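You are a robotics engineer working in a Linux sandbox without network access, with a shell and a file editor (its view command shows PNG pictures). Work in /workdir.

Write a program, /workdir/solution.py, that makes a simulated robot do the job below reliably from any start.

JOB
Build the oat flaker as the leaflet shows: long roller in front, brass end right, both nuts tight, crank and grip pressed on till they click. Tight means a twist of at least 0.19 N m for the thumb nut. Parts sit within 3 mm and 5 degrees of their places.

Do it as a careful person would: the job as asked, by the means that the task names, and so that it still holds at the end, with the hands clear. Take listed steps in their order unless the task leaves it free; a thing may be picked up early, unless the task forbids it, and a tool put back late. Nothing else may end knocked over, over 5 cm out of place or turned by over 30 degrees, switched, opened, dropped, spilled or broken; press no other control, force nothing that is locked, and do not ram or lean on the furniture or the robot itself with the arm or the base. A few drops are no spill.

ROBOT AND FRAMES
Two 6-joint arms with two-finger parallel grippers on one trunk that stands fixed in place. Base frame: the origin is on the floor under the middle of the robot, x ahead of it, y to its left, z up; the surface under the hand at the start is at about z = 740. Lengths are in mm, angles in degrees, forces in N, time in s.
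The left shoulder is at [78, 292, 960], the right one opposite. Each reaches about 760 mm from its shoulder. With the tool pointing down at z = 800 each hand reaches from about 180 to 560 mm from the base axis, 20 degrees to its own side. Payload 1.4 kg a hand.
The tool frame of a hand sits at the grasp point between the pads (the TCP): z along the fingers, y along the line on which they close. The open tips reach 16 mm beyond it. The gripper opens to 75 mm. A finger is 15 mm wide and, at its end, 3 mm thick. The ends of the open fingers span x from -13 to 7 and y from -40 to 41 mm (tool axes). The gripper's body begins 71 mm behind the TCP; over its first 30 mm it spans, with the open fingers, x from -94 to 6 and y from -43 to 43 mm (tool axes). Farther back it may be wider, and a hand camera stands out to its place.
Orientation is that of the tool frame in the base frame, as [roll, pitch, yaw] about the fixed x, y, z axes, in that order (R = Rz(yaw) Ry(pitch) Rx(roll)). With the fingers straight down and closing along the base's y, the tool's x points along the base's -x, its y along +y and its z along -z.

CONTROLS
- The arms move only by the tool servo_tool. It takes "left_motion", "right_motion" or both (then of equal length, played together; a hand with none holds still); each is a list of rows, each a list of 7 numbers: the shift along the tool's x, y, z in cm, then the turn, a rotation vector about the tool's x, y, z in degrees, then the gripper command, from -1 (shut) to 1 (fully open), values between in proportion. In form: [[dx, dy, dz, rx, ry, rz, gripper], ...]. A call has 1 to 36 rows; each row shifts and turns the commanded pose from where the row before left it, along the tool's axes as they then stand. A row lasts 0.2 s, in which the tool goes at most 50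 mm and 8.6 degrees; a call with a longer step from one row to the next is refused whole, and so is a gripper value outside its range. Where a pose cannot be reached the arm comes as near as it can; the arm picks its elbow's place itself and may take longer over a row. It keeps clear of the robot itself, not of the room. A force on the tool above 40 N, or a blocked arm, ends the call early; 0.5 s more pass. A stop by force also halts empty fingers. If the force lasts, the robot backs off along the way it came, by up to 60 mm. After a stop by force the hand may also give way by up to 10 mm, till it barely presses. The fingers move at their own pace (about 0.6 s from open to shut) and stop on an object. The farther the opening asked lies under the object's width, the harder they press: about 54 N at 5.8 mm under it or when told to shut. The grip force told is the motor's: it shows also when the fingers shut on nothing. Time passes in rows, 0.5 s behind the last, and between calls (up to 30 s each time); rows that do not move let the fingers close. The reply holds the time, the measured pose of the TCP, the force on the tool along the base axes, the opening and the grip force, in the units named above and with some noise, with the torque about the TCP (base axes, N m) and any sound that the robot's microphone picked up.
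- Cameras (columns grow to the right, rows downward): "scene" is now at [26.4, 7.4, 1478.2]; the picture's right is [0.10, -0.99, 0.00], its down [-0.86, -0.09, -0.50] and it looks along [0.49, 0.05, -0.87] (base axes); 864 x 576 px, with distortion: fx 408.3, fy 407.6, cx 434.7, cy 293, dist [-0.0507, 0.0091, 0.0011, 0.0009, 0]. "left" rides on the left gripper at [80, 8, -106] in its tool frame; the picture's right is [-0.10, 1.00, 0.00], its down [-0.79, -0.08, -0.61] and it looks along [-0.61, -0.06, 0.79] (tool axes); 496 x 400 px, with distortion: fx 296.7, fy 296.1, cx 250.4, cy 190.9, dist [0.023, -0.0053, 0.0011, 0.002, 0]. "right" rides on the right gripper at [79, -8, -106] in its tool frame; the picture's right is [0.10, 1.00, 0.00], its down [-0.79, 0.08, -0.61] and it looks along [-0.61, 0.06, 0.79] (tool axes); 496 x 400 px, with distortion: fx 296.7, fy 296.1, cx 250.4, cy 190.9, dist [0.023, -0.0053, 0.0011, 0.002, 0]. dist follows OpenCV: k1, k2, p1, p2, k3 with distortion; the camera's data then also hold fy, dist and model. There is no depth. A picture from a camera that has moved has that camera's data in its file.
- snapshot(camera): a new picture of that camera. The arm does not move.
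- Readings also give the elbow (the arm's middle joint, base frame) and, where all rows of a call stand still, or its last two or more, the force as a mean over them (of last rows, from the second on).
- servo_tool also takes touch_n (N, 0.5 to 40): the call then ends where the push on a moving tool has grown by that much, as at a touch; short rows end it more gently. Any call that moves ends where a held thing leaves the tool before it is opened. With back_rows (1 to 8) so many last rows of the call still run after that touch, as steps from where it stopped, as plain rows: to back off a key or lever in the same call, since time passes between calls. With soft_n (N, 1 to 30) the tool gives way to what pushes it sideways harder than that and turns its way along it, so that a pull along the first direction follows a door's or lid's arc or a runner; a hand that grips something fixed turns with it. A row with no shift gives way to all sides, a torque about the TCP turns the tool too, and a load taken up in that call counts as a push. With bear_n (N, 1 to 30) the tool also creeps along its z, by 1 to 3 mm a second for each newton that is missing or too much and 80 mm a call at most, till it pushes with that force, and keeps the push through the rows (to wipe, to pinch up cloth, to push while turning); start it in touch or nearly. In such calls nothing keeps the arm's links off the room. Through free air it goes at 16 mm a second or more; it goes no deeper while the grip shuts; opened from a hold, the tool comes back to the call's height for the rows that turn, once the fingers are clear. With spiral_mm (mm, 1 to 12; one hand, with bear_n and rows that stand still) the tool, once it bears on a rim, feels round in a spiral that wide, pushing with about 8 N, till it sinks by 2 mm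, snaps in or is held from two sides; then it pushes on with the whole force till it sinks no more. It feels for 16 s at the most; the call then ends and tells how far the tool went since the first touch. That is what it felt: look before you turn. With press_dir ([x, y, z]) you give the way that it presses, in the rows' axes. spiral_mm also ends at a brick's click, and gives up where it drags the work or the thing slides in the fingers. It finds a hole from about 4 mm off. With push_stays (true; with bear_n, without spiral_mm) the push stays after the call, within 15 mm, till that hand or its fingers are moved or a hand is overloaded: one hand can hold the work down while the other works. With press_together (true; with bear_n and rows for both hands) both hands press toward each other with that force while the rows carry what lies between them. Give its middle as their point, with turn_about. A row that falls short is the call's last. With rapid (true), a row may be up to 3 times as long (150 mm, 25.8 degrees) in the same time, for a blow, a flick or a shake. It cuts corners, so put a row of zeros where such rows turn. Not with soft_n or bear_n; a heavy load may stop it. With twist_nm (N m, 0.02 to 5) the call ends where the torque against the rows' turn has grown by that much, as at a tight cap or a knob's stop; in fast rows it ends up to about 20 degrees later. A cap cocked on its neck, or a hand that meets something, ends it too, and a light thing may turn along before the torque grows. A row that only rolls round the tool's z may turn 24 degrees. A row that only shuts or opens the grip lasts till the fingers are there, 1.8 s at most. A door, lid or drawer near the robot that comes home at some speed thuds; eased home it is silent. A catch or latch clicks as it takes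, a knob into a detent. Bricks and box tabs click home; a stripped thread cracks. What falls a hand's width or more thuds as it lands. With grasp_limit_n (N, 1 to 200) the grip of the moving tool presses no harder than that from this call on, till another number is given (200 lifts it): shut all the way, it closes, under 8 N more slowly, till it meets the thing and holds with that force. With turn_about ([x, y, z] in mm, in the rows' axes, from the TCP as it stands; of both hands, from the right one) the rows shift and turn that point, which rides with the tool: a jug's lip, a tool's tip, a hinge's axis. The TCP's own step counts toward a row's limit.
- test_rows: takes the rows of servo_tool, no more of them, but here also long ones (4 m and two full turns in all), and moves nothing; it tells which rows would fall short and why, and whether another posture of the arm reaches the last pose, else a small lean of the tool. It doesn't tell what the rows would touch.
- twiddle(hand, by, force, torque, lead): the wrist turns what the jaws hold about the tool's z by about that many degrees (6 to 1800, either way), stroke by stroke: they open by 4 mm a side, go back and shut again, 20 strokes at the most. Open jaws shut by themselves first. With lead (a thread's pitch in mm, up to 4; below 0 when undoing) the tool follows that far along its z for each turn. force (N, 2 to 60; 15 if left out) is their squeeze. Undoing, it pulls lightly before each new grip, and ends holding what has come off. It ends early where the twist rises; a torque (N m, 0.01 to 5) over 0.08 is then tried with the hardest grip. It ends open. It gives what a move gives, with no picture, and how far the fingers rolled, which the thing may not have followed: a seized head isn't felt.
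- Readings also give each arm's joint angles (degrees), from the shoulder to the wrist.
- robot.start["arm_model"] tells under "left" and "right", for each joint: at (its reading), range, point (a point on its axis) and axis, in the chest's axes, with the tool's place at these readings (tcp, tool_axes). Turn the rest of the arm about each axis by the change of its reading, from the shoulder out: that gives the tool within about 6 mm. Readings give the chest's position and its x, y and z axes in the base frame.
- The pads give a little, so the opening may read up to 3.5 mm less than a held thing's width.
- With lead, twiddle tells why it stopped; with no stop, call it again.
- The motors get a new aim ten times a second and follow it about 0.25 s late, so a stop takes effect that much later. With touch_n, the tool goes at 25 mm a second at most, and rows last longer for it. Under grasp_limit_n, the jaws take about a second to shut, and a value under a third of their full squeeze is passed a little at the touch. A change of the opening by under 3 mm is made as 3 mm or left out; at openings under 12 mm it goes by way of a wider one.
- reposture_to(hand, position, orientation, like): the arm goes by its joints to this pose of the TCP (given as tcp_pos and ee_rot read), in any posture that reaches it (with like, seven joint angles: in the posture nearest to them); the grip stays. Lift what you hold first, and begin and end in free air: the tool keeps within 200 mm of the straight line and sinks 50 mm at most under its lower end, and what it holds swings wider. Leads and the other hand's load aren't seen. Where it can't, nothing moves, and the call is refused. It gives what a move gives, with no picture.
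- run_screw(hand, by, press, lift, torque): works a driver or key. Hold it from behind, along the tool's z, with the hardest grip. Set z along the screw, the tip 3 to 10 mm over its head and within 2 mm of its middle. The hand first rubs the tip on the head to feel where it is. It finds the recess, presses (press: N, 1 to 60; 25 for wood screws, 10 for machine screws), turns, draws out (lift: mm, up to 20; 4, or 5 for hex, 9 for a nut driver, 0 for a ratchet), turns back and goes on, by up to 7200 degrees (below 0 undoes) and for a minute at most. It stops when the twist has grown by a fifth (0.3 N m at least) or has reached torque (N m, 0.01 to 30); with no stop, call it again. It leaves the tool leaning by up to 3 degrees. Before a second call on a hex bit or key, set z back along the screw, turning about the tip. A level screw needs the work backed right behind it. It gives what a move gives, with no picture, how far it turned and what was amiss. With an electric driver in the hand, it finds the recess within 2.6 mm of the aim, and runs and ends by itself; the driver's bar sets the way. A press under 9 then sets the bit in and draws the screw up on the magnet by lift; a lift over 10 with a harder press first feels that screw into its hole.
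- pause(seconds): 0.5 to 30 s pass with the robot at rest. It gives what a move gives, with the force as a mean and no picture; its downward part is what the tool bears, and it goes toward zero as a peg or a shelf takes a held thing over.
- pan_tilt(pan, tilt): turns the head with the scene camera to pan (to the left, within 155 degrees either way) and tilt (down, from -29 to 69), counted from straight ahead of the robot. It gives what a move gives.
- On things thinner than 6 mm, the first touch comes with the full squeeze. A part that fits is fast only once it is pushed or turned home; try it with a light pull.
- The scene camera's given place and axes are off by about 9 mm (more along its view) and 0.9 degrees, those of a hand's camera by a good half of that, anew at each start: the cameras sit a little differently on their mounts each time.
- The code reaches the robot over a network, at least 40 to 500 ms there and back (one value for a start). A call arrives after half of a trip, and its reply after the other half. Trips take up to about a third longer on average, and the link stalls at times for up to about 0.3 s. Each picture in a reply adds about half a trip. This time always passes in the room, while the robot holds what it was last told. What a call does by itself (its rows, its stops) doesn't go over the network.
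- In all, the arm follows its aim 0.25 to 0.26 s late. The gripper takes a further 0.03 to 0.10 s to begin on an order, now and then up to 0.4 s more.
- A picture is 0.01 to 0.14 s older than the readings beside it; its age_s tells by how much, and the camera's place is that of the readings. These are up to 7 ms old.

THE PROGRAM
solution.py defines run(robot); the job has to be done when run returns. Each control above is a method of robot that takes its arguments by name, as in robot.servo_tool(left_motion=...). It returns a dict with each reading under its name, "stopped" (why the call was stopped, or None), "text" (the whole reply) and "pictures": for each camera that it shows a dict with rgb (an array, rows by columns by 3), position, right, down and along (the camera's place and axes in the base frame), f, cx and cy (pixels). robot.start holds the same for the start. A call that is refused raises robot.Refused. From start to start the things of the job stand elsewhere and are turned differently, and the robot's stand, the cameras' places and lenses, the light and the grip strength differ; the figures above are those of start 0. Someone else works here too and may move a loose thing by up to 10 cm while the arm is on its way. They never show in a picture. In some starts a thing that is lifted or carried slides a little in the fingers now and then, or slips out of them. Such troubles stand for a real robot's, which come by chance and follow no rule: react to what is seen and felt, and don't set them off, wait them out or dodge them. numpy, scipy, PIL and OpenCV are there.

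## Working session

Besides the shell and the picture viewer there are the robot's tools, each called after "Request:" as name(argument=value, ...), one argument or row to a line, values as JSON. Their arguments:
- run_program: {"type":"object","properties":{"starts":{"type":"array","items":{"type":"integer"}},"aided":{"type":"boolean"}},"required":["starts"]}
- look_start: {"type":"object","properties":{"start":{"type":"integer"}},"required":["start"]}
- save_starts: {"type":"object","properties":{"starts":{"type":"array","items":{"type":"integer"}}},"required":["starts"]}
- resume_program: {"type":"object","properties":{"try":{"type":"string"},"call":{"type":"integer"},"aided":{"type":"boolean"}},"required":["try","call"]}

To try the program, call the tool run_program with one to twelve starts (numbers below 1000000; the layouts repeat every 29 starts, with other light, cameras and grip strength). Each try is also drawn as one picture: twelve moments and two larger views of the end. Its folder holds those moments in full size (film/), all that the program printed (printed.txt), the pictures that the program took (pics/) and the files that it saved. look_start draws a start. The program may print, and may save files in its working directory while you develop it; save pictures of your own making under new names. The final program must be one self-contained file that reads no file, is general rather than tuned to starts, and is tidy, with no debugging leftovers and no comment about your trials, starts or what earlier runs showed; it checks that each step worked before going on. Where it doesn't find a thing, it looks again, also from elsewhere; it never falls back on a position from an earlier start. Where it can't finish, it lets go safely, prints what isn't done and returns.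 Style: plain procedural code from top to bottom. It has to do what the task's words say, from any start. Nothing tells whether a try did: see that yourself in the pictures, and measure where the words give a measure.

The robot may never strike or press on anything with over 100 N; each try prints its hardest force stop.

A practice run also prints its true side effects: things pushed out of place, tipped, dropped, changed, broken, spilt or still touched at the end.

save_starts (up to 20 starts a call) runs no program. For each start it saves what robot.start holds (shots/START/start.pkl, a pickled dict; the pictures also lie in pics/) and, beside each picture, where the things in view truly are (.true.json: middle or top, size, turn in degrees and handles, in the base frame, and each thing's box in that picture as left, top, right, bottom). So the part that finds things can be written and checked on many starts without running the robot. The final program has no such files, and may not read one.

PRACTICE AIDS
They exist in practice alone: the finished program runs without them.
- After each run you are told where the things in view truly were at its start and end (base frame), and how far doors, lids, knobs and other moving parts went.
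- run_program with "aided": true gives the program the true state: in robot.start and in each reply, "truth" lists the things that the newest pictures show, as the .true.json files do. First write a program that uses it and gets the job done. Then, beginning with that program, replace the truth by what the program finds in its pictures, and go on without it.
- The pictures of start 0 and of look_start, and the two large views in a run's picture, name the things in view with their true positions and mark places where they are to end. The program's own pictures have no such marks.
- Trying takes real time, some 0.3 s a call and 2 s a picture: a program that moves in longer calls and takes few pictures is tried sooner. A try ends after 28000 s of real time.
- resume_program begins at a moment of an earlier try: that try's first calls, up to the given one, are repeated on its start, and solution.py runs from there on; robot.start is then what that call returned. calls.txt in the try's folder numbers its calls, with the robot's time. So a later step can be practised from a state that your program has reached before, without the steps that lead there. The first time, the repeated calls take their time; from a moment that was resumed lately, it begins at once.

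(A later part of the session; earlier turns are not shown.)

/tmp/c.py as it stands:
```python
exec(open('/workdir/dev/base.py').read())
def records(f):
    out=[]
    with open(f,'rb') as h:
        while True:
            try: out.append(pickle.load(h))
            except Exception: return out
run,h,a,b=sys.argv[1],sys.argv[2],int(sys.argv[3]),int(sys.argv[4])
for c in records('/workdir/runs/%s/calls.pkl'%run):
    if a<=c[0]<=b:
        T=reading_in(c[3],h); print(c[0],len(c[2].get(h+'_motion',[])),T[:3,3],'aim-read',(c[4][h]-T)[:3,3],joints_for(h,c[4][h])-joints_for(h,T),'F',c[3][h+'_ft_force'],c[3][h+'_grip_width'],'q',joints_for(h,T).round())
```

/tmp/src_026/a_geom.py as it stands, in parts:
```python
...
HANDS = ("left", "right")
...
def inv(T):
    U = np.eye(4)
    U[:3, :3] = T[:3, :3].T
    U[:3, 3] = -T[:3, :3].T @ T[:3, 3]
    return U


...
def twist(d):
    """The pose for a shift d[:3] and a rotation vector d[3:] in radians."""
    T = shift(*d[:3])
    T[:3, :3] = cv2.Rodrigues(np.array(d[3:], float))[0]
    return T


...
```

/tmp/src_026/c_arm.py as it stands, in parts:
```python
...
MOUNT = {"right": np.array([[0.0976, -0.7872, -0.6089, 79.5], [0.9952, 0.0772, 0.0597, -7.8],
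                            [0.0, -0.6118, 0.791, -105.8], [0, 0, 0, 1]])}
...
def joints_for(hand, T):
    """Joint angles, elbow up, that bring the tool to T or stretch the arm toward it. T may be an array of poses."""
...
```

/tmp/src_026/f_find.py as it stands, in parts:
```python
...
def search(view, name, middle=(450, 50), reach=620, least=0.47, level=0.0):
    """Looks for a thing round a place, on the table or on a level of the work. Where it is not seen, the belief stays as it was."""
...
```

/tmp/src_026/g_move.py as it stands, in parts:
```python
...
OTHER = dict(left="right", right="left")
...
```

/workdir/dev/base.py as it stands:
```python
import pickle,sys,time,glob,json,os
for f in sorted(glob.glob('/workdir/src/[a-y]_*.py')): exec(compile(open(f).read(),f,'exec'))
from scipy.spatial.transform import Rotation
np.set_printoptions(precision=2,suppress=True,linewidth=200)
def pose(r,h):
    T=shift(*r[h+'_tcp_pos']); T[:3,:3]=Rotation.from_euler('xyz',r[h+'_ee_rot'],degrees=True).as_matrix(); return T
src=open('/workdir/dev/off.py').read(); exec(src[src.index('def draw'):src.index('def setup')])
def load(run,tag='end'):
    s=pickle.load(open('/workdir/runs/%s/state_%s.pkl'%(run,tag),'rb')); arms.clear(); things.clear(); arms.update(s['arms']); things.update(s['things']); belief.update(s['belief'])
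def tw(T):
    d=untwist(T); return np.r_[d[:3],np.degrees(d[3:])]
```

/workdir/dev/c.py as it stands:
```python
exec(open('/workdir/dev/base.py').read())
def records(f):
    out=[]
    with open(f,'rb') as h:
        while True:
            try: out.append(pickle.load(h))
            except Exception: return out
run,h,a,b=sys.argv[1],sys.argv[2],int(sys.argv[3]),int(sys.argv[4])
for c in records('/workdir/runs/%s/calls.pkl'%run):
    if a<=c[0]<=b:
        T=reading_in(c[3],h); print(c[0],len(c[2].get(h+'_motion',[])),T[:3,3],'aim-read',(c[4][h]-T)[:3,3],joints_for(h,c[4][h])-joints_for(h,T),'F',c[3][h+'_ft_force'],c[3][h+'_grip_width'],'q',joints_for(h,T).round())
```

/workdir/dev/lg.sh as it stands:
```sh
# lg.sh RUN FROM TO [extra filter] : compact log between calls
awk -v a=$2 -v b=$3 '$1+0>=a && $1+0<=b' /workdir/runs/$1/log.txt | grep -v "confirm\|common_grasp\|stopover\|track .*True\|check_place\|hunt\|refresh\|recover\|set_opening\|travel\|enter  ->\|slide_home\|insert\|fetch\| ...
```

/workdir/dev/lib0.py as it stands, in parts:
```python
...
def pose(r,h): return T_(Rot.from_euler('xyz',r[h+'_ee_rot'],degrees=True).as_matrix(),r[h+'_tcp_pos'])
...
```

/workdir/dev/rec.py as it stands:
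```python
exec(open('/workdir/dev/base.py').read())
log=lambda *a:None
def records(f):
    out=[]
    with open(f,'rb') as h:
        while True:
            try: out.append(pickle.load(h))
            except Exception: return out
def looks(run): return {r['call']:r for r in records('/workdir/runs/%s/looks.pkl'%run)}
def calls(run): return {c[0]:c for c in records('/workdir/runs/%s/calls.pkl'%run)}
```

```bash
cd /workdir && export OMP_NUM_THREADS=1 OPENBLAS_NUM_THREADS=1 && cat src/c_arm.py && cat > dev/oor.py <<'E'
exec(open('/workdir/dev/rec.py').read())
import re
CASES=[]
for f in sorted(glob.glob('runs/0[12]*/log.txt')):
    run=f.split('/')[1]; C=None
    for l in open(f):
        if 'CALL' in l and 'out of reach' in l:
            try: C=C or calls(run)
            except Exception: continue
            c=int(l.split()[0]); h='left' if 'left hand out' in l else 'right'
            if c not in C: continue
            r=C[c][3]; T=pose(r,h); CASES.append((run,c,h,T,r))
            print(run,c,h,re.search(r'\(row \d+: (.*?)\)',l).group(1)[:70],'| tcp',T[:3,3].round(),'z',T[:3,2].round(1),'x',T[:3,0].round(1),'q',np.round(joints_for(h,T)),'cam',(T@MOUNT[h])[:3,3].round(),'other',np.round(r[OTHER[h]+'_tcp_pos']))
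E
python3 dev/oor.py
```

```text
# ------------------------------------------------------------------ the arms

DOWN = turn(1, 180)
UPPER_ARM, FOREARM, WRIST = 264.0, 252.2, 74.0
TOOL = shift(44.0, 0, 166.3)
JOINT_AXES = (2, 1, 1, 1, 0, 2)
LINKS = (None, shift(20), shift(z=UPPER_ARM), shift(z=FOREARM), shift(z=WRIST), EYE)
JOINT_LOW = np.array([-125, -70, 16, -69, -83, -113.0])
JOINT_HIGH = np.array([125, 113, 150, 97, 83, 113.0])
STIFFNESS = np.radians([80, 80, 80, 10, 10, 10]) * 1000
FRICTION = np.array([0.25, 0.45, -0.45, 0.3, 0.25, 0.2])
MOUNT = {"right": np.array([[0.0976, -0.7872, -0.6089, 79.5], [0.9952, 0.0772, 0.0597, -7.8],
                            [0.0, -0.6118, 0.791, -105.8], [0, 0, 0, 1]])}
MOUNT["left"] = np.diag([1, -1, 1, 1.0]) @ MOUNT["right"] @ np.diag([-1, 1, 1, 1.0])


def shoulder(hand):
    return shift(60, 300 * SIDE[hand], 960)


def chain(hand, q):
    """The frames of the six joints and of the tool."""
    frames, T = [], shoulder(hand)
    for link, axis, angle in zip(LINKS, JOINT_AXES, q):
        T = (T if link is None else T @ link) @ turn(axis, angle)
        frames.append(T)
    return frames + [T @ TOOL]


def joints_for(hand, T):
    """Joint angles, elbow up, that bring the tool to T or stretch the arm toward it. T may be an array of poses."""
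    x, y, z = (T[..., k, 3] - T[..., k, :3] @ TOOL[:3, 3] - shoulder(hand)[k, 3] for k in range(3))
    yaw = np.arctan2(y, x)
    c, s = np.cos(yaw), np.sin(yaw)
    across = [c * T[..., 1, k] - s * T[..., 0, k] for k in range(3)]
    pitch = np.arctan2(c * T[..., 0, 2] + s * T[..., 1, 2], T[..., 2, 2])
    out, up = np.hypot(x, y) - 20 - WRIST * np.sin(pitch), z - WRIST * np.cos(pitch)
    elbow = np.arccos(np.clip((out ** 2 + up ** 2 - UPPER_ARM ** 2 - FOREARM ** 2) / (2 * UPPER_ARM * FOREARM), -1, 1))
    lift = np.arctan2(out, up) - np.arctan2(FOREARM * np.sin(elbow), UPPER_ARM + FOREARM * np.cos(elbow))
    swing, roll = -np.arcsin(np.clip(across[2], -1, 1)), np.arctan2(across[0], across[1])
    return wrap(np.degrees(np.stack([yaw, lift, elbow, pitch - lift - elbow, swing, roll], -1)))


FINGER_SECTIONS = ((16.0, -5.0, 6.3, 3.0), (0.0, -18.5, 7.2, 5.0), (-13.0, -30.0, 7.8, 7.0),
                   (-42.0, -62.0, 8.5, 19.0), (-56.0, -94.0, 9.0, 25.0), (-70.0, -94.0, 9.0, 26.0))


def finger_shape(side):
    cuts = [[(x, side * y, z) for x in (back, front) for y in (0, thick)] for z, back, front, thick in FINGER_SECTIONS]
    return hull_of([solid(a + b) for a, b in zip(cuts, cuts[1:])], 3.0)


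FINGERS = {side: finger_shape(side) for side in (1, -1)}
PALM = hull_of([box((-95, 9), 46, (-101, -68)), rod(2, (-44, 0), 32, (-200, -101), n=12)], 6.0)
LENS = hull_of([box(17, 17, (-30, 4))], 6.0)
STALK = hull_of([solid([(x + a, y, z + b) for x, z in ((-15, -150), (85, -120)) for a, b in ((0, 0), (3, 12), (1, -6))
                        for y in (-14, 14)])], 6.0)
WRIST_MOTOR = hull_of([rod(0, (0, 0), 34, (-36, 98), n=12)], 8.0)
WRIST_LINK = hull_of([box((-38, 70), 40, (-36, 45))], 8.0)
FOREARM_LINK = hull_of([box((-45, 35), 32, (0, FOREARM))], 12.0)
UPPER_LINK = hull_of([box(45, 45, (-40, UPPER_ARM + 40))], 30.0)


def finger_shapes(T, width):
    return [(FINGERS[side], T @ shift(y=side * width / 2), 0.0) for side in FINGERS]


def robot_shapes(hand, T, width):
    """The solid parts of a hand and its arm, each with its pose and the berth it is given."""
    frames = chain(hand, joints_for(hand, T))
    return finger_shapes(T, width) + [
        (PALM, T, 4.0), (LENS, T @ MOUNT[hand], 5.0), (STALK, T, 5.0), (WRIST_LINK, frames[3] @ turn(2, 180), 10.0),
        (WRIST_MOTOR, frames[3] @ shift(z=WRIST) @ turn(2, 180), 10.0), (FOREARM_LINK, frames[2], 10.0)]
014_start0 17 left the arm would meet the other arm; short by 11.0 mm and 1.0 degrees | tcp [305.  53. 983.] z [ 0.1  0.1 -1. ] x [-1.   0.1 -0.1] q [-45.  26.  58.  97.  -9. -41.] cam [ 217.   53. 1082.] other [ 316. -106.  962.]
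020_start0 523 left joint 6 at its end (1 is at the shoulder | tcp [408. 152. 900.] z [-0.1  0.  -1. ] x [ 0.8  0.5 -0. ] q [-29.  24.  80.  80.  -1. 118.] cam [ 485.  184. 1003.] other [ 229. -518. 1010.]
020_start0 524 left joint 6 at its end (1 is at the shoulder | tcp [408. 152. 900.] z [-0.1  0.  -1. ] x [ 0.8  0.5 -0. ] q [-29.  24.  80.  80.  -1. 118.] cam [ 484.  184. 1003.] other [ 229. -518. 1010.]
020_start0 643 left joint 6 at its end (1 is at the shoulder | tcp [416. 157. 912.] z [-0.1  0.1 -1. ] x [ 0.8  0.6 -0.1] q [-28.  29.  70.  89.   0. 118.] cam [ 499.  189. 1011.] other [ 228. -514. 1008.]
020_start0 644 left joint 6 at its end (1 is at the shoulder | tcp [416. 156. 912.] z [-0.1  0.1 -1. ] x [ 0.8  0.6 -0.1] q [-28.  29.  70.  89.  -0. 118.] cam [ 499.  188. 1011.] other [ 228. -514. 1008.]
020_start12 542 left joint 6 at its end (1 is at the shoulder | tcp [400. 144. 899.] z [-0.1 -0.  -1. ] x [ 0.8  0.5 -0.1] q [-29.  24.  79.  82.   3. 118.] cam [481. 182. 997.] other [ 216. -541. 1017.]
020_start12 746 right the arm can't take that pose from this posture; short by 0.0 mm and 6. | tcp [ 284. -351.  763.] z [ 0.3 -0.7 -0.6] x [-0.3  0.6 -0.8] q [ 13.  17. 143.  11.  50.  71.] cam [ 222. -234.  770.] other [ 239.  500. 1011.]
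020_start12 747 right the arm would meet the robot's body; short by 4.0 mm and 0.0 degrees | tcp [ 227. -366.  758.] z [ 0.2 -0.7 -0.6] x [-0.4  0.5 -0.7] q [ 13.  15. 150.  12.  50.  73.] cam [ 168. -247.  767.] other [ 239.  500. 1011.]
020_start12 748 right the arm would meet the robot's body; short by 13.0 mm and 1.0 degrees | tcp [ 225. -371.  760.] z [ 0.2 -0.7 -0.6] x [-0.4  0.5 -0.7] q [ 11.  14. 150.  13.  50.  70.] cam [ 166. -252.  771.] other [ 239.  500. 1011.]
020_start12 749 right the arm would meet the robot's body; short by 20.0 mm and 3.0 degrees | tcp [ 225. -371.  760.] z [ 0.2 -0.7 -0.6] x [-0.4  0.5 -0.7] q [ 11.  14. 150.  13.  50.  70.] cam [ 167. -252.  771.] other [ 239.  500. 1011.]
020_start12 750 right the arm would meet the robot's body; short by 21.0 mm and 4.0 degrees | tcp [ 225. -371.  760.] z [ 0.2 -0.7 -0.6] x [-0.4  0.5 -0.7] q [ 11.  14. 150.  13.  50.  70.] cam [ 167. -252.  771.] other [ 239.  500. 1011.]
020_start12 751 right the arm would meet the robot's body; short by 18.0 mm and 2.0 degrees | tcp [ 226. -371.  760.] z [ 0.2 -0.7 -0.6] x [-0.4  0.5 -0.7] q [ 11.  14. 150.  13.  50.  70.] cam [ 167. -252.  771.] other [ 239.  500. 1011.]
020_start20 537 left joint 6 at its end (1 is at the shoulder | tcp [404.  81. 900.] z [-0.1  0.  -1. ] x [ 0.9  0.4 -0. ] q [-38.  31.  70.  83.  -0. 118.] cam [ 485.  102. 1003.] other [ 217. -524. 1013.]
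020_start20 538 left joint 6 at its end (1 is at the shoulder | tcp [404.  81. 900.] z [-0.1  0.  -1. ] x [ 0.9  0.4 -0. ] q [-38.  31.  70.  83.  -0. 118.] cam [ 485.  101. 1003.] other [ 217. -524. 1013.]
020_start22 468 left the arm would meet the robot's body; short by 6.0 mm and 2.0 degrees | tcp [218. 322. 873.] z [-0. -0. -1.] x [-1.  -0.1  0. ] q [  7.  -7. 123.  67.  -0.   4.] cam [144. 326. 982.] other [ 209. -526. 1011.]
020_start6 517 left joint 6 at its end (1 is at the shoulder | tcp [402. 124. 905.] z [ 0. -0. -1.] x [ 0.9  0.5 -0. ] q [-32.  20.  84.  74.   2. 117.] cam [ 474.  163. 1009.] other [ 226. -514. 1013.]
020_start6 955 left the arm would meet the robot's body; short by 4.0 mm and 1.0 degrees | tcp [228. 334. 871.] z [ 0.1  0.  -1. ] x [-1.  -0.2 -0.1] q [ 12. -10. 125.  62.   1.   1.] cam [143. 328. 973.] other [ 228. -513. 1010.]
020_start6 1050 left the arm would meet the robot's body; short by 8.0 mm and 2.0 degrees | tcp [229. 330. 871.] z [ 0.1  0.  -1. ] x [-1.  -0.2 -0.1] q [ 10. -10. 125.  62.   0.   1.] cam [144. 325. 972.] other [ 228. -514. 1010.]
020_start6 1182 left the arm would meet the robot's body; short by 8.0 mm and 2.0 degrees | tcp [227. 328. 873.] z [ 0. -0. -1.] x [-1.  -0.1 -0. ] q [ 10. -10. 124.  63.   0.   1.] cam [143. 324. 976.] other [ 225. -515. 1007.]
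021_start17 179 left the arm would meet the robot's body; short by 16.0 mm and 2.0 degrees | tcp [324.  65. 849.] z [ 0.8 -0.1 -0.5] x [-0.5  0.  -0.9] q [-56.   7. 135. -10. -39. -33.] cam [194.  87. 835.] other [ 240. -528. 1006.]
021_start17 184 left the arm would meet the robot's body; short by 18.0 mm and 3.0 degrees | tcp [325.  62. 850.] z [ 0.9 -0.1 -0.5] x [-0.5  0.  -0.9] q [-56.   7. 135. -11. -40. -33.] cam [195.  84. 835.] other [ 226. -521. 1012.]
021_start17 188 left the arm would meet the robot's body; short by 14.0 mm and 2.0 degrees | tcp [325.  61. 851.] z [ 0.9 -0.1 -0.5] x [-0.5  0.  -0.9] q [-57.   8. 135. -12. -41. -33.] cam [195.  82. 834.] other [ 226. -521. 1012.]
021_start28 607 left the arm would meet the robot's body; short by 4.0 mm and 1.0 degrees | tcp [224. 334. 868.] z [ 0.  0. -1.] x [-1.  -0.1 -0. ] q [  8.  -9. 125.  62.  -3.   4.] cam [142. 332. 972.] other [ 227. -519. 1008.]
021_start28 742 left joint 4 at its end (1 is at the shoulder | tcp [ 121.  393. 1107.] z [ 0.4  0.4 -0.8] x [-0.7 -0.5 -0.6] q [ 64. -46.  89. 101.  11.  24.] cam [  19.  318. 1146.] other [ 231. -523. 1004.]
022_start33 271 right joint 4 at its end (1 is at the shoulder | tcp [ 524. -120.  784.] z [-0.3  0.8 -0.6] x [ 0.2 -0.6 -0.8] q [   9.   79.   15.  101.  -52. -108.] cam [ 576. -242.  782.] other [ 218.  518. 1011.]
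022_start33 272 right joint 4 at its end (1 is at the shoulder | tcp [ 520. -125.  782.] z [-0.3  0.8 -0.6] x [ 0.2 -0.6 -0.8] q [   8.   79.   16.  102.  -52. -108.] cam [ 572. -247.  779.] other [ 218.  518. 1011.]
022_start45 1101 right the arm would meet the robot's body; short by 3.0 mm and 1.0 degrees | tcp [300.  16. 853.] z [ 1.   0.  -0.2] x [-0.  -0.9 -0.3] q [ 77.  36. 113. -16.  69. -30.] cam [197. -66. 861.] other [ 205.  507. 1010.]
022_start45 1103 right joint 5 at its end (1 is at the shoulder | tcp [319. -32. 901.] z [ 1.  -0.3 -0. ] x [-0.3 -0.9 -0.3] q [ 73.  35. 107.   2.  87. -20.] cam [195. -78. 890.] other [ 205.  507. 1010.]
024_start98 925 left the arm would meet the robot's body; short by 8.0 mm and 0.0 degrees | tcp [237.  73. 831.] z [ 0.3 -0.  -1. ] x [ 0.  1. -0.] q [-64.  14. 113.  45. -13.  30.] cam [220. 155. 935.] other [ 216. -514. 1011.]
024_start99 342 right the arm would meet the robot's body; short by 4.0 mm and 0.0 degrees | tcp [323.  20. 882.] z [ 0.9  0.  -0.5] x [-0.5  0.1 -0.9] q [ 66.  17. 110.  15.  53.  53.] cam [192.  20. 862.] other [ 225.  499. 1012.]
024_start99 343 right the arm would meet the robot's body; short by 4.0 mm and 1.0 degrees | tcp [323.  20. 882.] z [ 0.9  0.  -0.5] x [-0.5  0.1 -0.9] q [ 66.  17. 110.  16.  53.  53.] cam [192.  20. 862.] other [ 225.  499. 1012.]
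026_start150 1031 left the arm would meet the robot's body; short by 3.0 mm and 0.0 degrees | tcp [244.  95. 815.] z [ 0.3 -0.  -0.9] x [ 0.  1. -0.] q [-62.  13. 120.  37. -15.  30.] cam [219. 178. 916.] other [ 226. -521. 1007.]
026_start152 1013 right the arm would meet the robot's body; short by 7.0 mm and 1.0 degrees | tcp [ 161.   34. 1489.] z [0.3 0.9 0.4] x [ 0.8 -0.  -0.6] q [ 84.  -9.  44.  35.  10. -56.] cam [ 201.  -66. 1412.] other [ 221.  509. 1009.]
026_start152 1091 left the arm would meet the robot's body; short by 4.0 mm and 0.0 degrees | tcp [238.  49. 830.] z [ 0.3 -0.  -1. ] x [ 0.  1. -0.] q [-66.  18. 108.  45. -15.  27.] cam [217. 131. 932.] other [ 186. -547. 1010.]
026_start156 143 left the arm would meet the robot's body; short by 23.0 mm and 4.0 degrees | tcp [ 115.  -90. 1542.] z [-0.1 -0.1  1. ] x [ 0.7 -0.7 -0. ] q [-83.  16.  52. -61.   7.  42.] cam [ 191. -122. 1438.] other [ 228. -517. 1010.]
```

```bash
cd /workdir && export OMP_NUM_THREADS=1 OPENBLAS_NUM_THREADS=1 && awk '$1>=138 && $1<=146' runs/026_start156/log.txt | grep -v confirm | cut -c1-170; python3 dev/c.py 026_start156 left 139 146 | cut -c1-200; python3 dev/c.py 026_start152 right 1009 1014| cut -c1-200; cat > dev/high.py <<'E'
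exec(open('/workdir/dev/rec.py').read())
for f in sorted(glob.glob('runs/%s_*/log.txt'%sys.argv[1])):
    run=f.split('/')[1]; C=calls(run); aim={}; out=[]
    for c,(n,k,kw,r,aims) in sorted(C.items()):
        for h in HANDS:
            rows=kw.get(h+'_motion')
            if rows:
                T=aims[h]; top=T[2,3]
                for row in rows[::-1]:
                    T=T@inv(twist(np.r_[np.array(row[:3])*10,np.radians(row[3:6])])); top=max(top,T[2,3])
                if top>1230: out.append('%d%s:%d'%(c,h[0],top))
    print(run,' '.join(out))
E
python3 dev/high.py "02[56]"
```

```text
 139   424    track bearing 2 True m0.56/q0.56/L362/s2 m0.56/q0.58/L285/s5 moved [ 0.1  0.  -0.1  0.4 -0.   0. ]
 139   424    track cheek 2 True m0.72/q0.74/L864/s6 m0.74/q0.75/L870/s1 moved [-1.   0.6  0.1 -0.  -0.1  0.1]
 139   424    inspect <bearing 2> -> True off [ 0.2 -0.1  1. ] rot [ 0.7 -0.2 -0.1] F [-4.  3. -2.] 
 139   424   slide_on  -> True off [ 0.2 -0.1  1. ] rot [ 0.7 -0.2 -0.1] F [-4.  3. -2.] 
 139   424  slide_in  ->  off [ 0.2 -0.1  1. ] rot [ 0.7 -0.2 -0.1] F [-4.  3. -2.] 
 139   424 insert  ->  off [ 0.2 -0.1  1. ] rot [ 0.7 -0.2 -0.1] F [-4.  3. -2.] 
 139   424 let_go <bearing 2>
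 140   427  set_opening left 41.2 ->   
 141   429 check_seated left bearing 2 [  0. -19.  75.] [0. 0. 1.]
 142   429  track cheek 2 True m0.65/q0.67/L1017/s8 m0.74/q0.74/L926/s1 moved [ 1.5 -0.6 -0.1 -0.1  0.1 -0.3]
 142   429  find_among bearing 2 cheek 1 ([  0. -19.  75.],[  0. -19.  78.],[  0. -19.  81.],[  0. -19.  87.]) 1..0 -> True  
 142   429 ==== DONE 3 79s
 142   429 recover 
 142   429 refresh 
 143   439  CALL servo_tool {} | left hand out of reach, approached as far as the arm can: row 34 (row 34: the arm would meet the robot's body; short by 23.0 mm and 4.0 d
 143   439 recover 
 143   439 refresh 
 145   449  travel left [ 220.  520. 1010.] None ->   
 146   449  hunt 
 146   449 ==== STEP 4 bearing
 146   449 fetch bearing [421.   5. 829.] [ 0. -0. 52.]
 146   449  common_grasp {..} {..} -> ([left g111 open41 cost0.3 way[ 2. 23. 39.]],[left g111 open41 cost0.7 way[-22.   2.  39.]])  
 146   449  take bearing 1 [left g111 open41 cost0.3 way[ 2. 23. 39.]] [ 0.  0. 25.]
 146   449   reach_for bearing 1 [left g111 open41 cost0.3 way[ 2. 23. 39.]] [ 0. -5. 20.]
140 3 [430.4  95.7 851.5] aim-read [ 1.49  0.02 -1.48] [ 0.16  0.3  -0.13 -0.3   0.26  0.44] F [0.5, -0.1, 0.3] 40.8 q [-28.  37.  71.  62.  -4. -24.]
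141 6 [420.2  98.5 891.5] aim-read [ 0.29 -1.17  2.55] [-0.04 -0.25 -0.18  0.09  0.22  0.09] F [-0.1, 0.1, -1.5] 40.8 q [-28.  32.  68.  69.  -4. -24.]
143 36 [ 115.   -89.9 1541.6] aim-read [-54.32  87.62  17.85] [ -7.26  -1.75   0.04 -15.62   3.93  12.9 ] F [-0.9, 6.0, -5.3] 40.8 q [-83.  16.  52. -61.   7.  42.]
144 36 [ 229.6  507.7 1003. ] aim-read [-0.62  7.34  7.12] [ 0.47  0.88 -2.75  1.36 -1.03 -0.02] F [-2.3, -4.6, -2.6] 40.8 q [50. 10. 75. 97.  1.  9.]
145 1 [ 229.2  507.4 1003.1] aim-read [-0.22  7.64  7.02] [ 0.51  0.91 -2.79  1.28 -0.91  0.02] F [-0.2, -1.4, -0.3] 40.8 q [50. 10. 75. 97.  1.  9.]
1009 3 [ 581.2 -123.2  801. ] aim-read [-4.71 -2.81 -9.33] [-0.23  1.2  -0.52  1.09 -0.5   0.34] F [3.6, 2.2, 0.4] 3.0 q [24. 68. 26. 76. 30. 80.]
1010 5 [ 580.3 -124.1  822.4] aim-read [-2.99 -1.52 -5.69] [-0.23  0.31  0.46  0.17 -0.67  0.16] F [-3.6, -2.0, -2.0] 3.0 q [24. 68. 21. 82. 30. 80.]
1012 36 [ 562.6 -120.5 1127.3] aim-read [0.99 3.51 1.47] [ 0.34  0.04  0.12 -0.79  0.05 -0.52] F [-3.7, -3.1, -2.9] 3.0 q [ 27.  21.  51.  51.  14. -37.]
1013 36 [ 161.4   34.  1488.9] aim-read [-107.04  -91.94   55.79] [ 19.77 -12.8    3.76  -3.56  -5.36  -3.16] F [1.7, 0.1, 0.2] 3.0 q [ 84.  -9.  44.  35.  10. -56.]
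1014 36 [ 541.1 -177.4 1021.6] aim-read [ -45.3  -196.69 -144.27] [-23.31   8.1   13.37   1.39   4.93  27.28] F [0.1, 0.4, 1.0] 0.0 q [19. 17. 74. 42. 22. 29.]
025_start118 
025_start121 
025_start123 
025_start128 
025_start129 
025_start131 
025_start133 
025_start134 
025_start138 
025_start139 
025_start143 254l:1234
025_start144 
026_start145 
026_start148 
026_start150 
026_start152 1013r:1600 1014r:1488
026_start153 
026_start155 838l:1263 839l:1232
026_start156 143l:1559 144l:1541
026_start157 
026_start162 
026_start165 
026_start168 
026_start172 
```

```bash
cd /workdir && export OMP_NUM_THREADS=1 OPENBLAS_NUM_THREADS=1 && W=170 bash dev/lg.sh 026_start165 800 845; python3 dev/cr2.py crank "026" | cut -c1-220
```

```text
 801 1972 set_down grip [right g177 open37 cost0.5 way[-6. -10. 43.]]
 807 1984 is_in_place right grip
 808 1984 is_in_place True 
 808 1984 move_aside True (3s)
 808 1984 clear 2 (6s)
 808 1984 slip_on crank long [86. 0. 0.] 12
 808 1984 take crank [right g267 open26 cost0.4 way[-8. -6. 44.]] [0. 0. 25.]
 808 1984 reach_for crank [right g267 open26 cost0.4 way[-8. -6. 44.]] [5. 13. -21.]
 809 1987 is_in_place right crank
 810 1987 is_in_place True 
 811 1990 is_in_place right crank
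 812 1990 is_in_place True 
 819 2003 inspect True off [38.1 -3.3 3.2] rot [-0.5 0. 0. ] F [-2. -3. -1.] 
 820 2008 slide_in 
 820 2008 line_up 16
 822 2010 inspect True off [15.3 -0.6 -0.2] rot [-0.3 0.4 0.2] F [1. 0. 0.] 
 822 2010 line_up off [15.3 -0.6 -0.2] rot [-0.3 0.4 0.2] F [1. 0. 0.] 
 822 2010 slide_on 
 823 2014 lead 14..7 off [9.3 -1.3 0.3] rot [-0.4 -0.5 -0. ] F [3. 2. -0.] 
 824 2017 lead 8..-2 off [1.5 -0.9 0.6] rot [-0.1 -0.6 -0.1] F [5. 1. -1.] 
 826 2018 inspect True off [2.5 -0.8 0.9] rot [-0.4 -0.6 -0.3] F [-2. -3. -2.] 
 826 2018 slide_on True off [2.5 -0.8 0.9] rot [-0.4 -0.6 -0.3] F [-2. -3. -2.] 
 826 2018 slide_in off [2.5 -0.8 0.9] rot [-0.4 -0.6 -0.3] F [-2. -3. -2.] 
 828 2022 find_swing 
 828 2022 look_at right [398. -58. 817.] 240 35
 830 2025 look_at 
 830 2025 find_among crank long ([89. 0. 0.],[89. 0. 0.],[89. 0. 0.],[89. 0. 0.]) 2..0 False 
 830 2025 look_at right [399. -59. 817.] 280 10
 832 2028 look_at 
 832 2028 find_among crank long ([89. 0. 0.],[89. 0. 0.],[89. 0. 0.],[89. 0. 0.]) 2..0 False 
 832 2028 look_at right [399. -59. 817.] 240 60
 834 2032 look_at 
 834 2032 find_among crank long ([89. 0. 0.],[89. 0. 0.],[89. 0. 0.],[89. 0. 0.]) 2..0 False 
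 834 2032 MISHAP the crank is not to be seen on its shaft
 836 2038 search crank [415. -59. 842.] 135 q0.84 c0.88 m0.84 
 836 2038 ==== STEP 14 crank
 836 2038 clear {..} [410. 45. 741.] crank
 836 2038 clear 0 
 836 2038 slip_on crank long [86. 0. 0.] 12
 836 2038 examine crank
 836 2038 look_at right [413. -111. 754.] 215.8 -0.0
 838 2043 look_at 
 838 2043 search crank [413. -111. 754.] 35 q0.69 c0.86 m0.69 
 838 2043 move_aside (crank) ([left g955 open38 cost0.3 way[-21. 13. 38.]],[right g830 open38 cost0.3 way[-1. -22. 39.]],[right g266 open26 cost0.3 way[-11. 1. 44.]],[lef
 838 2043 take crank [right g807 open38 cost0.2 way[-10. -5. 43.]] [0. 0. 25.]
 838 2043 reach_for crank [right g807 open38 cost0.2 way[-10. -5. 43.]] [20. 0. -3.]
 839 2047 is_in_place right crank
 840 2047 is_in_place True 
 841 2051 is_in_place right crank
 842 2051 is_in_place True 
026_145 w10 ang 90 in [  5.  12. -19.] z [-0.   0.5 -0.9] y [-1.  0.  0.] way [  0. -22.  39.] h 2.2 
026_148 w10 ang 91 in [  5.  12. -20.] z [-0.   0.3 -1. ] y [-1. -0.  0.] way [  0. -12.  43.] h 3.4 
026_150 w10 ang 90 in [  5.  13. -21.] z [ 0.   0.2 -1. ] y [-1.  0. -0.] way [  1. -12.  43.] h 2.6 
026_152 w10 ang 90 in [  5.  12. -23.] z [-0.  0. -1.] y [-1. -0.  0.] way [ 0. -0. 45.] h 3.2 
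026_153 w10 ang 90 in [  5.  13. -21.] z [ 0.   0.3 -1. ] y [-1.  0. -0.] way [ -0. -11.  44.] h 1.7 
026_155 w10 ang 90 in [  5.   9. -19.] z [ 0.   0.5 -0.9] y [-1.  0. -0.] way [ -0. -23.  39.] h 2.4 
026_156 w10 ang 90 in [  5.  11. -19.] z [-0.   0.5 -0.9] y [-1. -0.  0.] way [ -0. -23.  39.] h 3.5 
026_157 w10 ang 90 in [  5.  11. -22.] z [-0.   0.3 -1. ] y [-1. -0.  0.] way [  1. -12.  43.] h 3.3 
026_162 w10 ang 90 in [  5.  13. -25.] z [-0.  0. -1.] y [-1.  0.  0.] way [ 0. -0. 45.] h -0.2 
026_165 w10 ang 90 in [  5.  13. -20.] z [ 0.   0.3 -1. ] y [-1.  0. -0.] way [ -0. -11.  44.] h 2.5 FELL
026_165 w22 ang 45 in [20. -0.  7.] z [-0.9  0.4 -0.4] y [0.  0.7 0.7] way [ 39. -16.  16.] h 2. 
026_168 w10 ang 90 in [  5.  14. -21.] z [-0.   0.3 -1. ] y [-1. -0.  0.] way [  0. -12.  44.] h 3. 
026_172 w22 ang 60 in [20. -0.  5.] z [-0.9  0.4 -0.3] y [-0.   0.5  0.9] way [ 39. -20.  11.] h 2. 
```

```bash
cd /workdir && export OMP_NUM_THREADS=1 OPENBLAS_NUM_THREADS=1 && grep -n "STEP 15" runs/026_start148/log.txt; W=140 bash dev/lg.sh 026_start148 850 1060 "line_up\|is_in_place\|slide_on $" | awk '/STEP 15/{p=1} p' | head -175
```

```text
1456: 887  2149 ==== STEP 15 grip
1684: 989  2373 ==== STEP 15 grip
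 887 2149 ==== STEP 15 grip
 887 2149 slip_on grip crank [10. 0. -63.] 17.6
 887 2149 examine grip
 887 2149 look_at right [503. -297. 764.] 188.7 -0.0
 889 2152 look_at 
 889 2152 search grip [503. -297. 764.] 35 q0.78 c0.70 m0.77 
 889 2152 BORE end 47.0 ratio 1.13 eye [219.4 -26.8 156.7]
 889 2152 take grip [right g136 open37 cost0.7 way[-22. 23. 32.]] [0. 0. 25.]
 889 2152 reach_for grip [right g136 open37 cost0.7 way[-22. 23. 32.]] [28. 0. 6.]
 899 2172 inspect True off [39.5 1.1 4.4] rot [0.1 0.2 1.6] F [-2. -0. 1.] 
 900 2175 slide_in 
 902 2178 inspect True off [22.5 -0.2 -0.1] rot [-0.2 0.2 0.1] F [-1. 1. 1.] 
 902 2178 slide_on 
 903 2182 lead 21..13 off [17.4 0.9 -0.3] rot [-0.3 0.1 -0.5] F [-1. -2. 1.] 
 904 2186 lead 16*20 3.5 1.8 0.0 2 off [17. -1. -1.4] rot [-0. 0.2 -0. ] F [-1. -1. 1.] 
 905 2191 lead 16*20 3.5 2.4 0.0 2 off [17. -0.4 1.8] rot [0.2 0.1 -0.1] F [1. -4. 0.] 
 907 2192 inspect True off [19.3 0.6 1.5] rot [0.2 -0.1 -0.4] F [-4. -0. 3.] 
 907 2192 slide_on False off [19.3 0.6 1.5] rot [0.2 -0.1 -0.4] F [-4. -0. 3.] 
 908 2194 lead 21..27 off [28.2 -0.9 -2.9] rot [-0.3 -0.3 -0.3] F [-4. 1. 1.] 
 910 2197 inspect True off [21.7 1.4 0.1] rot [0.4 0. -0. ] F [-2. -0. 0.] 
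 912 2201 inspect True off [23.5 -0.9 -0.1] rot [-0.3 0.1 0.2] F [-2. 0. 0.] 
 912 2201 slide_on 
 913 2204 lead 22..13 off [17.1 2.8 -1.2] rot [-0.3 -0.1 -0.8] F [2. -3. 0.] 
 914 2209 lead 16*20 3.5 1.8 0.0 2 off [17.1 -1.2 -1.7] rot [-0.7 -0.4 0.1] F [-0. -4. 1.] 
 915 2214 lead 16*20 3.5 2.4 0.0 2 off [17.3 -0.6 -1.2] rot [-0.1 -0.3 -0.3] F [4. -4. -3.] 
 917 2215 inspect True off [19.7 -0.5 -1.7] rot [-1.5 -0.6 -0.5] F [-1. 0. -0.] 
 917 2215 slide_on False off [19.7 -0.5 -1.7] rot [-1.5 -0.6 -0.5] F [-1. 0. -0.] 
 918 2217 lead 22..28 off [26.5 -0.5 -2.2] rot [-0.1 -0.7 -0.1] F [-0. -0. 0.] 
 920 2220 inspect True off [21.1 1.5 0.1] rot [0.6 0. 0. ] F [-0. 0. 0.] 
 922 2223 inspect True off [22.1 0.8 0.6] rot [0.1 0.1 0.1] F [-1. -0. 0.] 
 922 2223 slide_on 
 923 2227 lead 21..13 off [17.7 2.6 -0.9] rot [-0.3 -0.1 -0.9] F [0. -4. 0.] 
 924 2231 lead 17*20 3.5 1.8 0.0 2 off [17.5 -0.8 -1. ] rot [0. -0.4 -0.2] F [2. -4. -0.] 
 925 2236 lead 17*20 3.5 2.4 0.0 2 off [17.8 -3.7 -3.1] rot [-0.2 -0.4 -0. ] F [-5. -4. 2.] 
 927 2237 inspect True off [20. 0.7 -3.8] rot [1.9 -0.7 -0.4] F [1. -0. -1.] 
 927 2237 slide_on False off [20. 0.7 -3.8] rot [1.9 -0.7 -0.4] F [1. -0. -1.] 
 928 2240 lead 22..28 off [28.2 0.3 -0.9] rot [0.1 -0.1 -0.4] F [1. -0. -2.] 
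 930 2242 inspect True off [22.2 -2.4 -0.3] rot [-2.1 0.1 -0.2] F [-2. 1. 0.] 
 932 2246 inspect True off [21.8 -0.3 -0.6] rot [-0.4 0.2 0.1] F [-1. -0. 0.] 
 932 2246 slide_on 
 933 2249 lead 21..13 off [18.1 2.3 -1.2] rot [-0.2 -0.2 -0.8] F [2. -2. -1.] 
 934 2254 lead 17*20 3.5 1.8 0.0 2 off [18. -1.1 -1.4] rot [0.1 -0.1 -0.1] F [0. -2. -3.] 
 935 2258 lead 17*20 3.5 2.4 0.0 2 off [17.7 -1.8 -2.2] rot [-0.5 0. -0. ] F [-4. -3. 2.] 
 937 2260 inspect True off [19.8 0.7 -2.1] rot [0.1 -0.3 -0.3] F [-2. -0. 0.] 
 937 2260 slide_on False off [19.8 0.7 -2.1] rot [0.1 -0.3 -0.3] F [-2. -0. 0.] 
 938 2262 lead 22..28 off [27.4 0.7 -1. ] rot [0.3 -0.3 -0.3] F [-0. -0. -3.] 
 940 2265 inspect True off [23.3 -0.6 -0.5] rot [-0.7 0. -0.1] F [-1. 0. -1.] 
 940 2265 slide_on 
 941 2268 lead 22..13 off [17.5 2.2 -0.7] rot [-0.1 0.1 -0.7] F [2. -3. -0.] 
 942 2273 lead 17*20 3.5 1.8 0.0 2 off [17.1 -3.1 -1.9] rot [-0.5 -0.3 0.1] F [-1. -4. -1.] 
 943 2277 lead 16*20 3.5 2.4 0.0 2 off [17.4 0.5 -1.8] rot [0. -0.5 -0.2] F [-1. -2. -1.] 
 945 2278 inspect True off [20.2 0.4 -2.1] rot [-2.4 -0.6 -0.5] F [-1. 0. -2.] 
 945 2278 slide_on False off [20.2 0.4 -2.1] rot [-2.4 -0.6 -0.5] F [-1. 0. -2.] 
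 946 2281 lead 22..28 off [26.9 1.3 -0.7] rot [0.1 -0.1 -0.2] F [-4. 2. 3.] 
 948 2284 inspect True off [21.8 2.5 -1.2] rot [2. 0.1 0. ] F [4. 1. -3.] 
 950 2287 inspect True off [21.4 0.4 0.3] rot [-0.1 -0. 0.1] F [-1. 0. 0.] 
 950 2287 slide_on 
 951 2291 lead 20..13 off [17.4 2.6 0.4] rot [-0. -0.2 -0.7] F [-2. -2. 0.] 
 952 2295 lead 16*20 3.5 1.8 0.0 2 off [17.4 0.4 -1. ] rot [-0.3 -0.3 0. ] F [3. -4. -2.] 
 953 2300 lead 16*20 3.5 2.4 0.0 2 off [17.5 -0.6 -1.6] rot [0. -0.3 -0. ] F [-1. -2. -1.] 
 955 2301 inspect True off [20. 1.7 -1.5] rot [0.4 -0.4 -0.3] F [0. 0. 1.] 
 955 2301 slide_on False off [20. 1.7 -1.5] rot [0.4 -0.4 -0.3] F [0. 0. 1.] 
 956 2303 lead 22..28 off [27.8 0.3 -0.5] rot [0.2 -0.5 -0.2] F [1. 1. -0.] 
 958 2306 inspect True off [22.1 0.9 0.6] rot [-0.3 -0.1 -0.2] F [-1. 0. 0.] 
 958 2306 slide_on 
 959 2310 lead 21..13 off [18.1 1.2 -0.7] rot [-0.2 0. -0.8] F [0. -4. -0.] 
 960 2314 lead 17*20 3.5 1.8 0.0 2 off [17.8 0.6 -0.3] rot [0. -0. 0.] F [4. -4. -2.] 
 961 2319 lead 17*20 3.5 2.4 0.0 2 off [17.7 -0.2 -1.3] rot [0.3 0.1 0. ] F [-2. -4. 0.] 
 963 2320 inspect True off [20. 0.9 -1.6] rot [0. 0.1 -0.2] F [0. -1. 1.] 
 963 2320 slide_on False off [20. 0.9 -1.6] rot [0. 0.1 -0.2] F [0. -1. 1.] 
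 964 2322 lead 22..28 off [27.2 -0.6 -0.3] rot [-0.1 -0.1 0.3] F [-0. 1. -1.] 
 966 2325 inspect True off [22.2 1.9 -0. ] rot [0.5 0.3 0. ] F [5. -1. -3.] 
 968 2329 inspect True off [20.7 1.9 1.1] rot [0. -0.2 0.1] F [3. -1. -2.] 
 970 2332 inspect True off [22.3 -0.8 -1.7] rot [-0.2 0.1 0.2] F [4. -1. -3.] 
 972 2336 inspect True off [21.8 0.6 -0.5] rot [-0.2 0.1 -0.1] F [2. -0. -1.] 
 972 2336 slide_on 
 973 2340 lead 21..13 off [18.2 1.1 0.1] rot [-0.2 -0. -0.5] F [0. -3. -1.] 
 974 2344 lead 17*20 3.5 1.8 0.0 2 off [17.5 0.6 -0.9] rot [-0.1 -0.4 0. ] F [4. -4. -3.] 
 975 2349 lead 17*20 3.5 2.4 0.0 2 off [17.5 1.5 -0.7] rot [-0. -0.1 -0.1] F [2. -4. 0.] 
 977 2350 inspect True off [19.8 1.8 -0.7] rot [-0.6 -0.5 -0.3] F [-1. -1. -1.] 
 977 2350 slide_on False off [19.8 1.8 -0.7] rot [-0.6 -0.5 -0.3] F [-1. -1. -1.] 
 978 2352 lead 22..28 off [29.5 -1.4 -0.6] rot [0.1 -0.5 0.2] F [0. -0. -1.] 
 978 2352 MISHAP the grip would not go in
 980 2354 put_away right
 980 2354 set_down grip [right g136 open37 cost0.8 way[-31. -8. 32.]]
 989 2373 ==== STEP 15 grip
 989 2373 slip_on grip crank [10. 0. -63.] 17.6
 989 2373 examine grip
 989 2373 look_at right [408. -549. 764.] 188.7 -0.0
 991 2376 look_at 
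 991 2376 search grip [408. -549. 764.] 35 q0.72 c0.83 m0.72 
 991 2376 BORE end 47.0 ratio 0.95 eye [217.8 105.3 111.9]
 991 2376 take grip [right g345 open37 cost0.9 way[-22. -23. 32.]] [0. 0. 25.]
 991 2376 reach_for grip [right g345 open37 cost0.9 way[-22. -23. 32.]] [38. 0. -4.]
1003 2403 inspect True off [42.3 3.4 -0.4] rot [0.9 -1.2 -0.2] F [-1. 0. 2.] 
1004 2407 slide_in 
1006 2410 inspect True off [22.7 0.7 -0.1] rot [0.1 -0.3 0.1] F [0. -0. -0.] 
1006 2410 slide_on 
1007 2414 lead 22..13 off [14.9 -0.8 -1. ] rot [-0.2 -0.4 -0.3] F [-0. -2. 0.] 
1008 2416 lead 13..-2 off [13.6 2.1 -3.9] rot [-0.9 -2.3 -1.9] F [-1. -6. 2.] 
1009 2420 lead 13*16 3.5 1.8 1.2 1 off [13.7 -4.6 -2.9] rot [-1.2 -0.5 -0.3] F [-5. -4. -0.] 
1011 2421 inspect True off [16.9 -0.7 -4. ] rot [0.9 -0.7 -0.6] F [-5. -0. 2.] 
1011 2421 slide_on False off [16.9 -0.7 -4. ] rot [0.9 -0.7 -0.6] F [-5. -0. 2.] 
1012 2424 lead 19..25 off [24.1 -0.4 -0.7] rot [0.2 -0.3 0.1] F [-0. 0. -0.] 
1014 2426 inspect True off [21.5 -3.7 0.1] rot [-1.7 0.3 -0.2] F [-1. -0. -0.] 
1016 2430 inspect True off [23.5 -2.4 -1.4] rot [-0.8 -0.4 0.2] F [-4. -0. -0.] 
1018 2433 inspect True off [21.1 1.3 -0.2] rot [0.2 -0. -0.1] F [1. 0. -1.] 
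1020 2437 inspect True off [21. -0.9 0.2] rot [-0.3 -0.3 -0.2] F [-1. -0. -1.] 
1020 2437 slide_on 
1021 2440 lead 20..13 off [16.1 0.4 -0.5] rot [0. -0.4 -0.3] F [-1. -1. -1.] 
1022 2445 lead 15*20 3.5 1.8 0.0 2 off [15.1 -3.1 -1.4] rot [-0.3 -0.3 0.1] F [1. -4. -2.] 
1023 2449 lead 14*20 3.5 2.4 0.0 2 off [15.3 -0.7 -0.2] rot [-0. -0.3 0. ] F [-3. -3. -2.] 
1025 2450 inspect True off [18.3 0.5 -1. ] rot [0. -0.6 -0.2] F [-5. -1. 2.] 
1025 2450 slide_on False off [18.3 0.5 -1. ] rot [0. -0.6 -0.2] F [-5. -1. 2.] 
1026 2453 lead 20..26 off [26.8 0.4 -0.2] rot [0.2 -0.3 0.2] F [2. 0. -1.] 
1028 2455 inspect True off [22.8 -0.7 -1.2] rot [-0.2 -0.3 0.1] F [-0. 0. 0.] 
1030 2459 inspect True off [22.6 1.5 1. ] rot [-0.1 0.1 0. ] F [3. -1. -0.] 
1032 2462 inspect True off [22.5 -1.6 -1.2] rot [-0.1 -0.6 0. ] F [-1. 0. -1.] 
1034 2466 inspect True off [21.8 -0.1 -0.7] rot [0.3 0. -0.2] F [-2. 0. -0.] 
1034 2466 slide_on 
1035 2470 lead 21..13 off [16.9 1.5 -0.6] rot [-0.1 -0.3 -0.7] F [-1. -2. -0.] 
1036 2474 lead 16*20 3.5 1.8 0.0 2 off [16.1 0. -0.4] rot [-0.1 -0. -0.2] F [1. -4. -2.] 
1037 2479 lead 15*20 3.5 2.4 0.0 2 off [5. -1. 4.2] rot [-0.1 2.3 1.1] F [-0. -1. -1.] 
1038 2481 lead 4..-2 off [0.9 3. 2.4] rot [0.3 0.5 -0.4] F [-4. -2. 3.] 
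1040 2483 inspect True off [2.2 -1.4 2.1] rot [-3.6 -0.2 -1. ] F [-0. -0. -1.] 
1040 2483 slide_on True off [2.2 -1.4 2.1] rot [-3.6 -0.2 -1. ] F [-0. -0. -1.] 
1040 2483 slide_in off [2.2 -1.4 2.1] rot [-3.6 -0.2 -1. ] F [-0. -0. -1.] (9s)
1042 2487 find_swing 
1042 2487 look_at right [408. -85. 816.] 240 35
1044 2490 look_at 
1044 2490 find_among crank long ([87. 0. 0.],[87. 0. 0.],[87. 0. 0.],[87. 0. 0.]) 2..0 True 
1044 2490 SWING [83.3 -18.4 99.7 -1.1 0.7 -0.3] on long [87.3 -0.3 -0.1 -1.2 0.4 -0.4]
1044 2490 find_swing 
1044 2490 find_among grip crank ([12. 0. -63.],[10. 0. -63.],[15. 0. -63.],[20. 0. -63.]) 2..0 True 
1044 2490 press_home grip 47
1044 2490 touch left deck [366. 44. 878.] [0. -0. -1.]
1051 2508 touch ([369. 49. 895.],[367. 45. 879.]) 
1051 2508 touch right grip [394. -122. 777.] [-0. 1. -0.]
1059 2530 touch ([398. -140. 780.],[395. -123. 777.]) (2s)
1060 2532 BRACED [-1.9 7.7 20.8] [0.4 -0.7 -0.1 -0. -0. 0. ] tool [-8.9 2.4 -3.8]
```

```bash
cd /workdir && export OMP_NUM_THREADS=1 OPENBLAS_NUM_THREADS=1 && for f in runs/02[3-6]_*/log.txt; do echo -n "$(echo $f | cut -d/ -f2) "; grep -E "slide_on <grip>|take grip|slide_on  ->|STEP 1[56]" $f | awk '/STEP 15/{p=1} /STEP 16/{p=0} p&&/take grip/{printf " %s%s:",substr($5,2,1),$6} p&&/slide_on  ->/{printf "%s",($5=="True")?"T":"f"} END{print ""}'; done; python3 dev/ov.py 026_start148 3 450 899:grip:70 902:grip:70 907:grip:70 902:grip:70:raw 1006:grip:70 1034:grip:70
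```

```text
023_start61  rg76:ffffffff rg76:ffffffT
023_start62  rg307:T
023_start65  rg76:ffffffff rg76:fT
023_start66  rg122: rg372:ffffffff rg414:fT
023_start68  lg61:T
023_start69  rg412:T
023_start72  rg407:ffffT
023_start73  rg345:T
023_start74  rg405:T
023_start77  rg412:T
023_start82  rg352: rg407:T rg412:fT
023_start85  rg343:T
024_start107  rg367:T
024_start108  lg61:T
024_start109  rg367:T
024_start110  rg405:T
024_start112  rg405:T
024_start113  lg117: lg61:ffffffff lg61:ffT
024_start87  rg405:T
024_start88  rg405:T
024_start93  rg405:T
024_start96  rg345:T
024_start98  rg412:T
024_start99  rg405:T
025_start118  rg352:T
025_start121  rg52: lg61:T
025_start123  rg405:ffffffff rg405:T
025_start128 
025_start129  rg307:T
025_start131  rg405:T
025_start133 
025_start134  rg405:T
025_start138  rg307:ffT
025_start139  rg405:T
025_start143  rg379:ffffffff lg375: lg61:T
025_start144  lg61:T
026_start145  rg145: rg405:T
026_start148  rg136:ffffffff rg345:ffT
026_start150  rg182: lg61:T
026_start152  rg405:T
026_start153  rg367:T
026_start155  lg61:ffffT
026_start156  rg122: lg61:T
026_start157  rg405:ffffffT
026_start162  rg412:T
026_start165  rg307:T
026_start168  rg345:T
026_start172  rg373:fffT
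```

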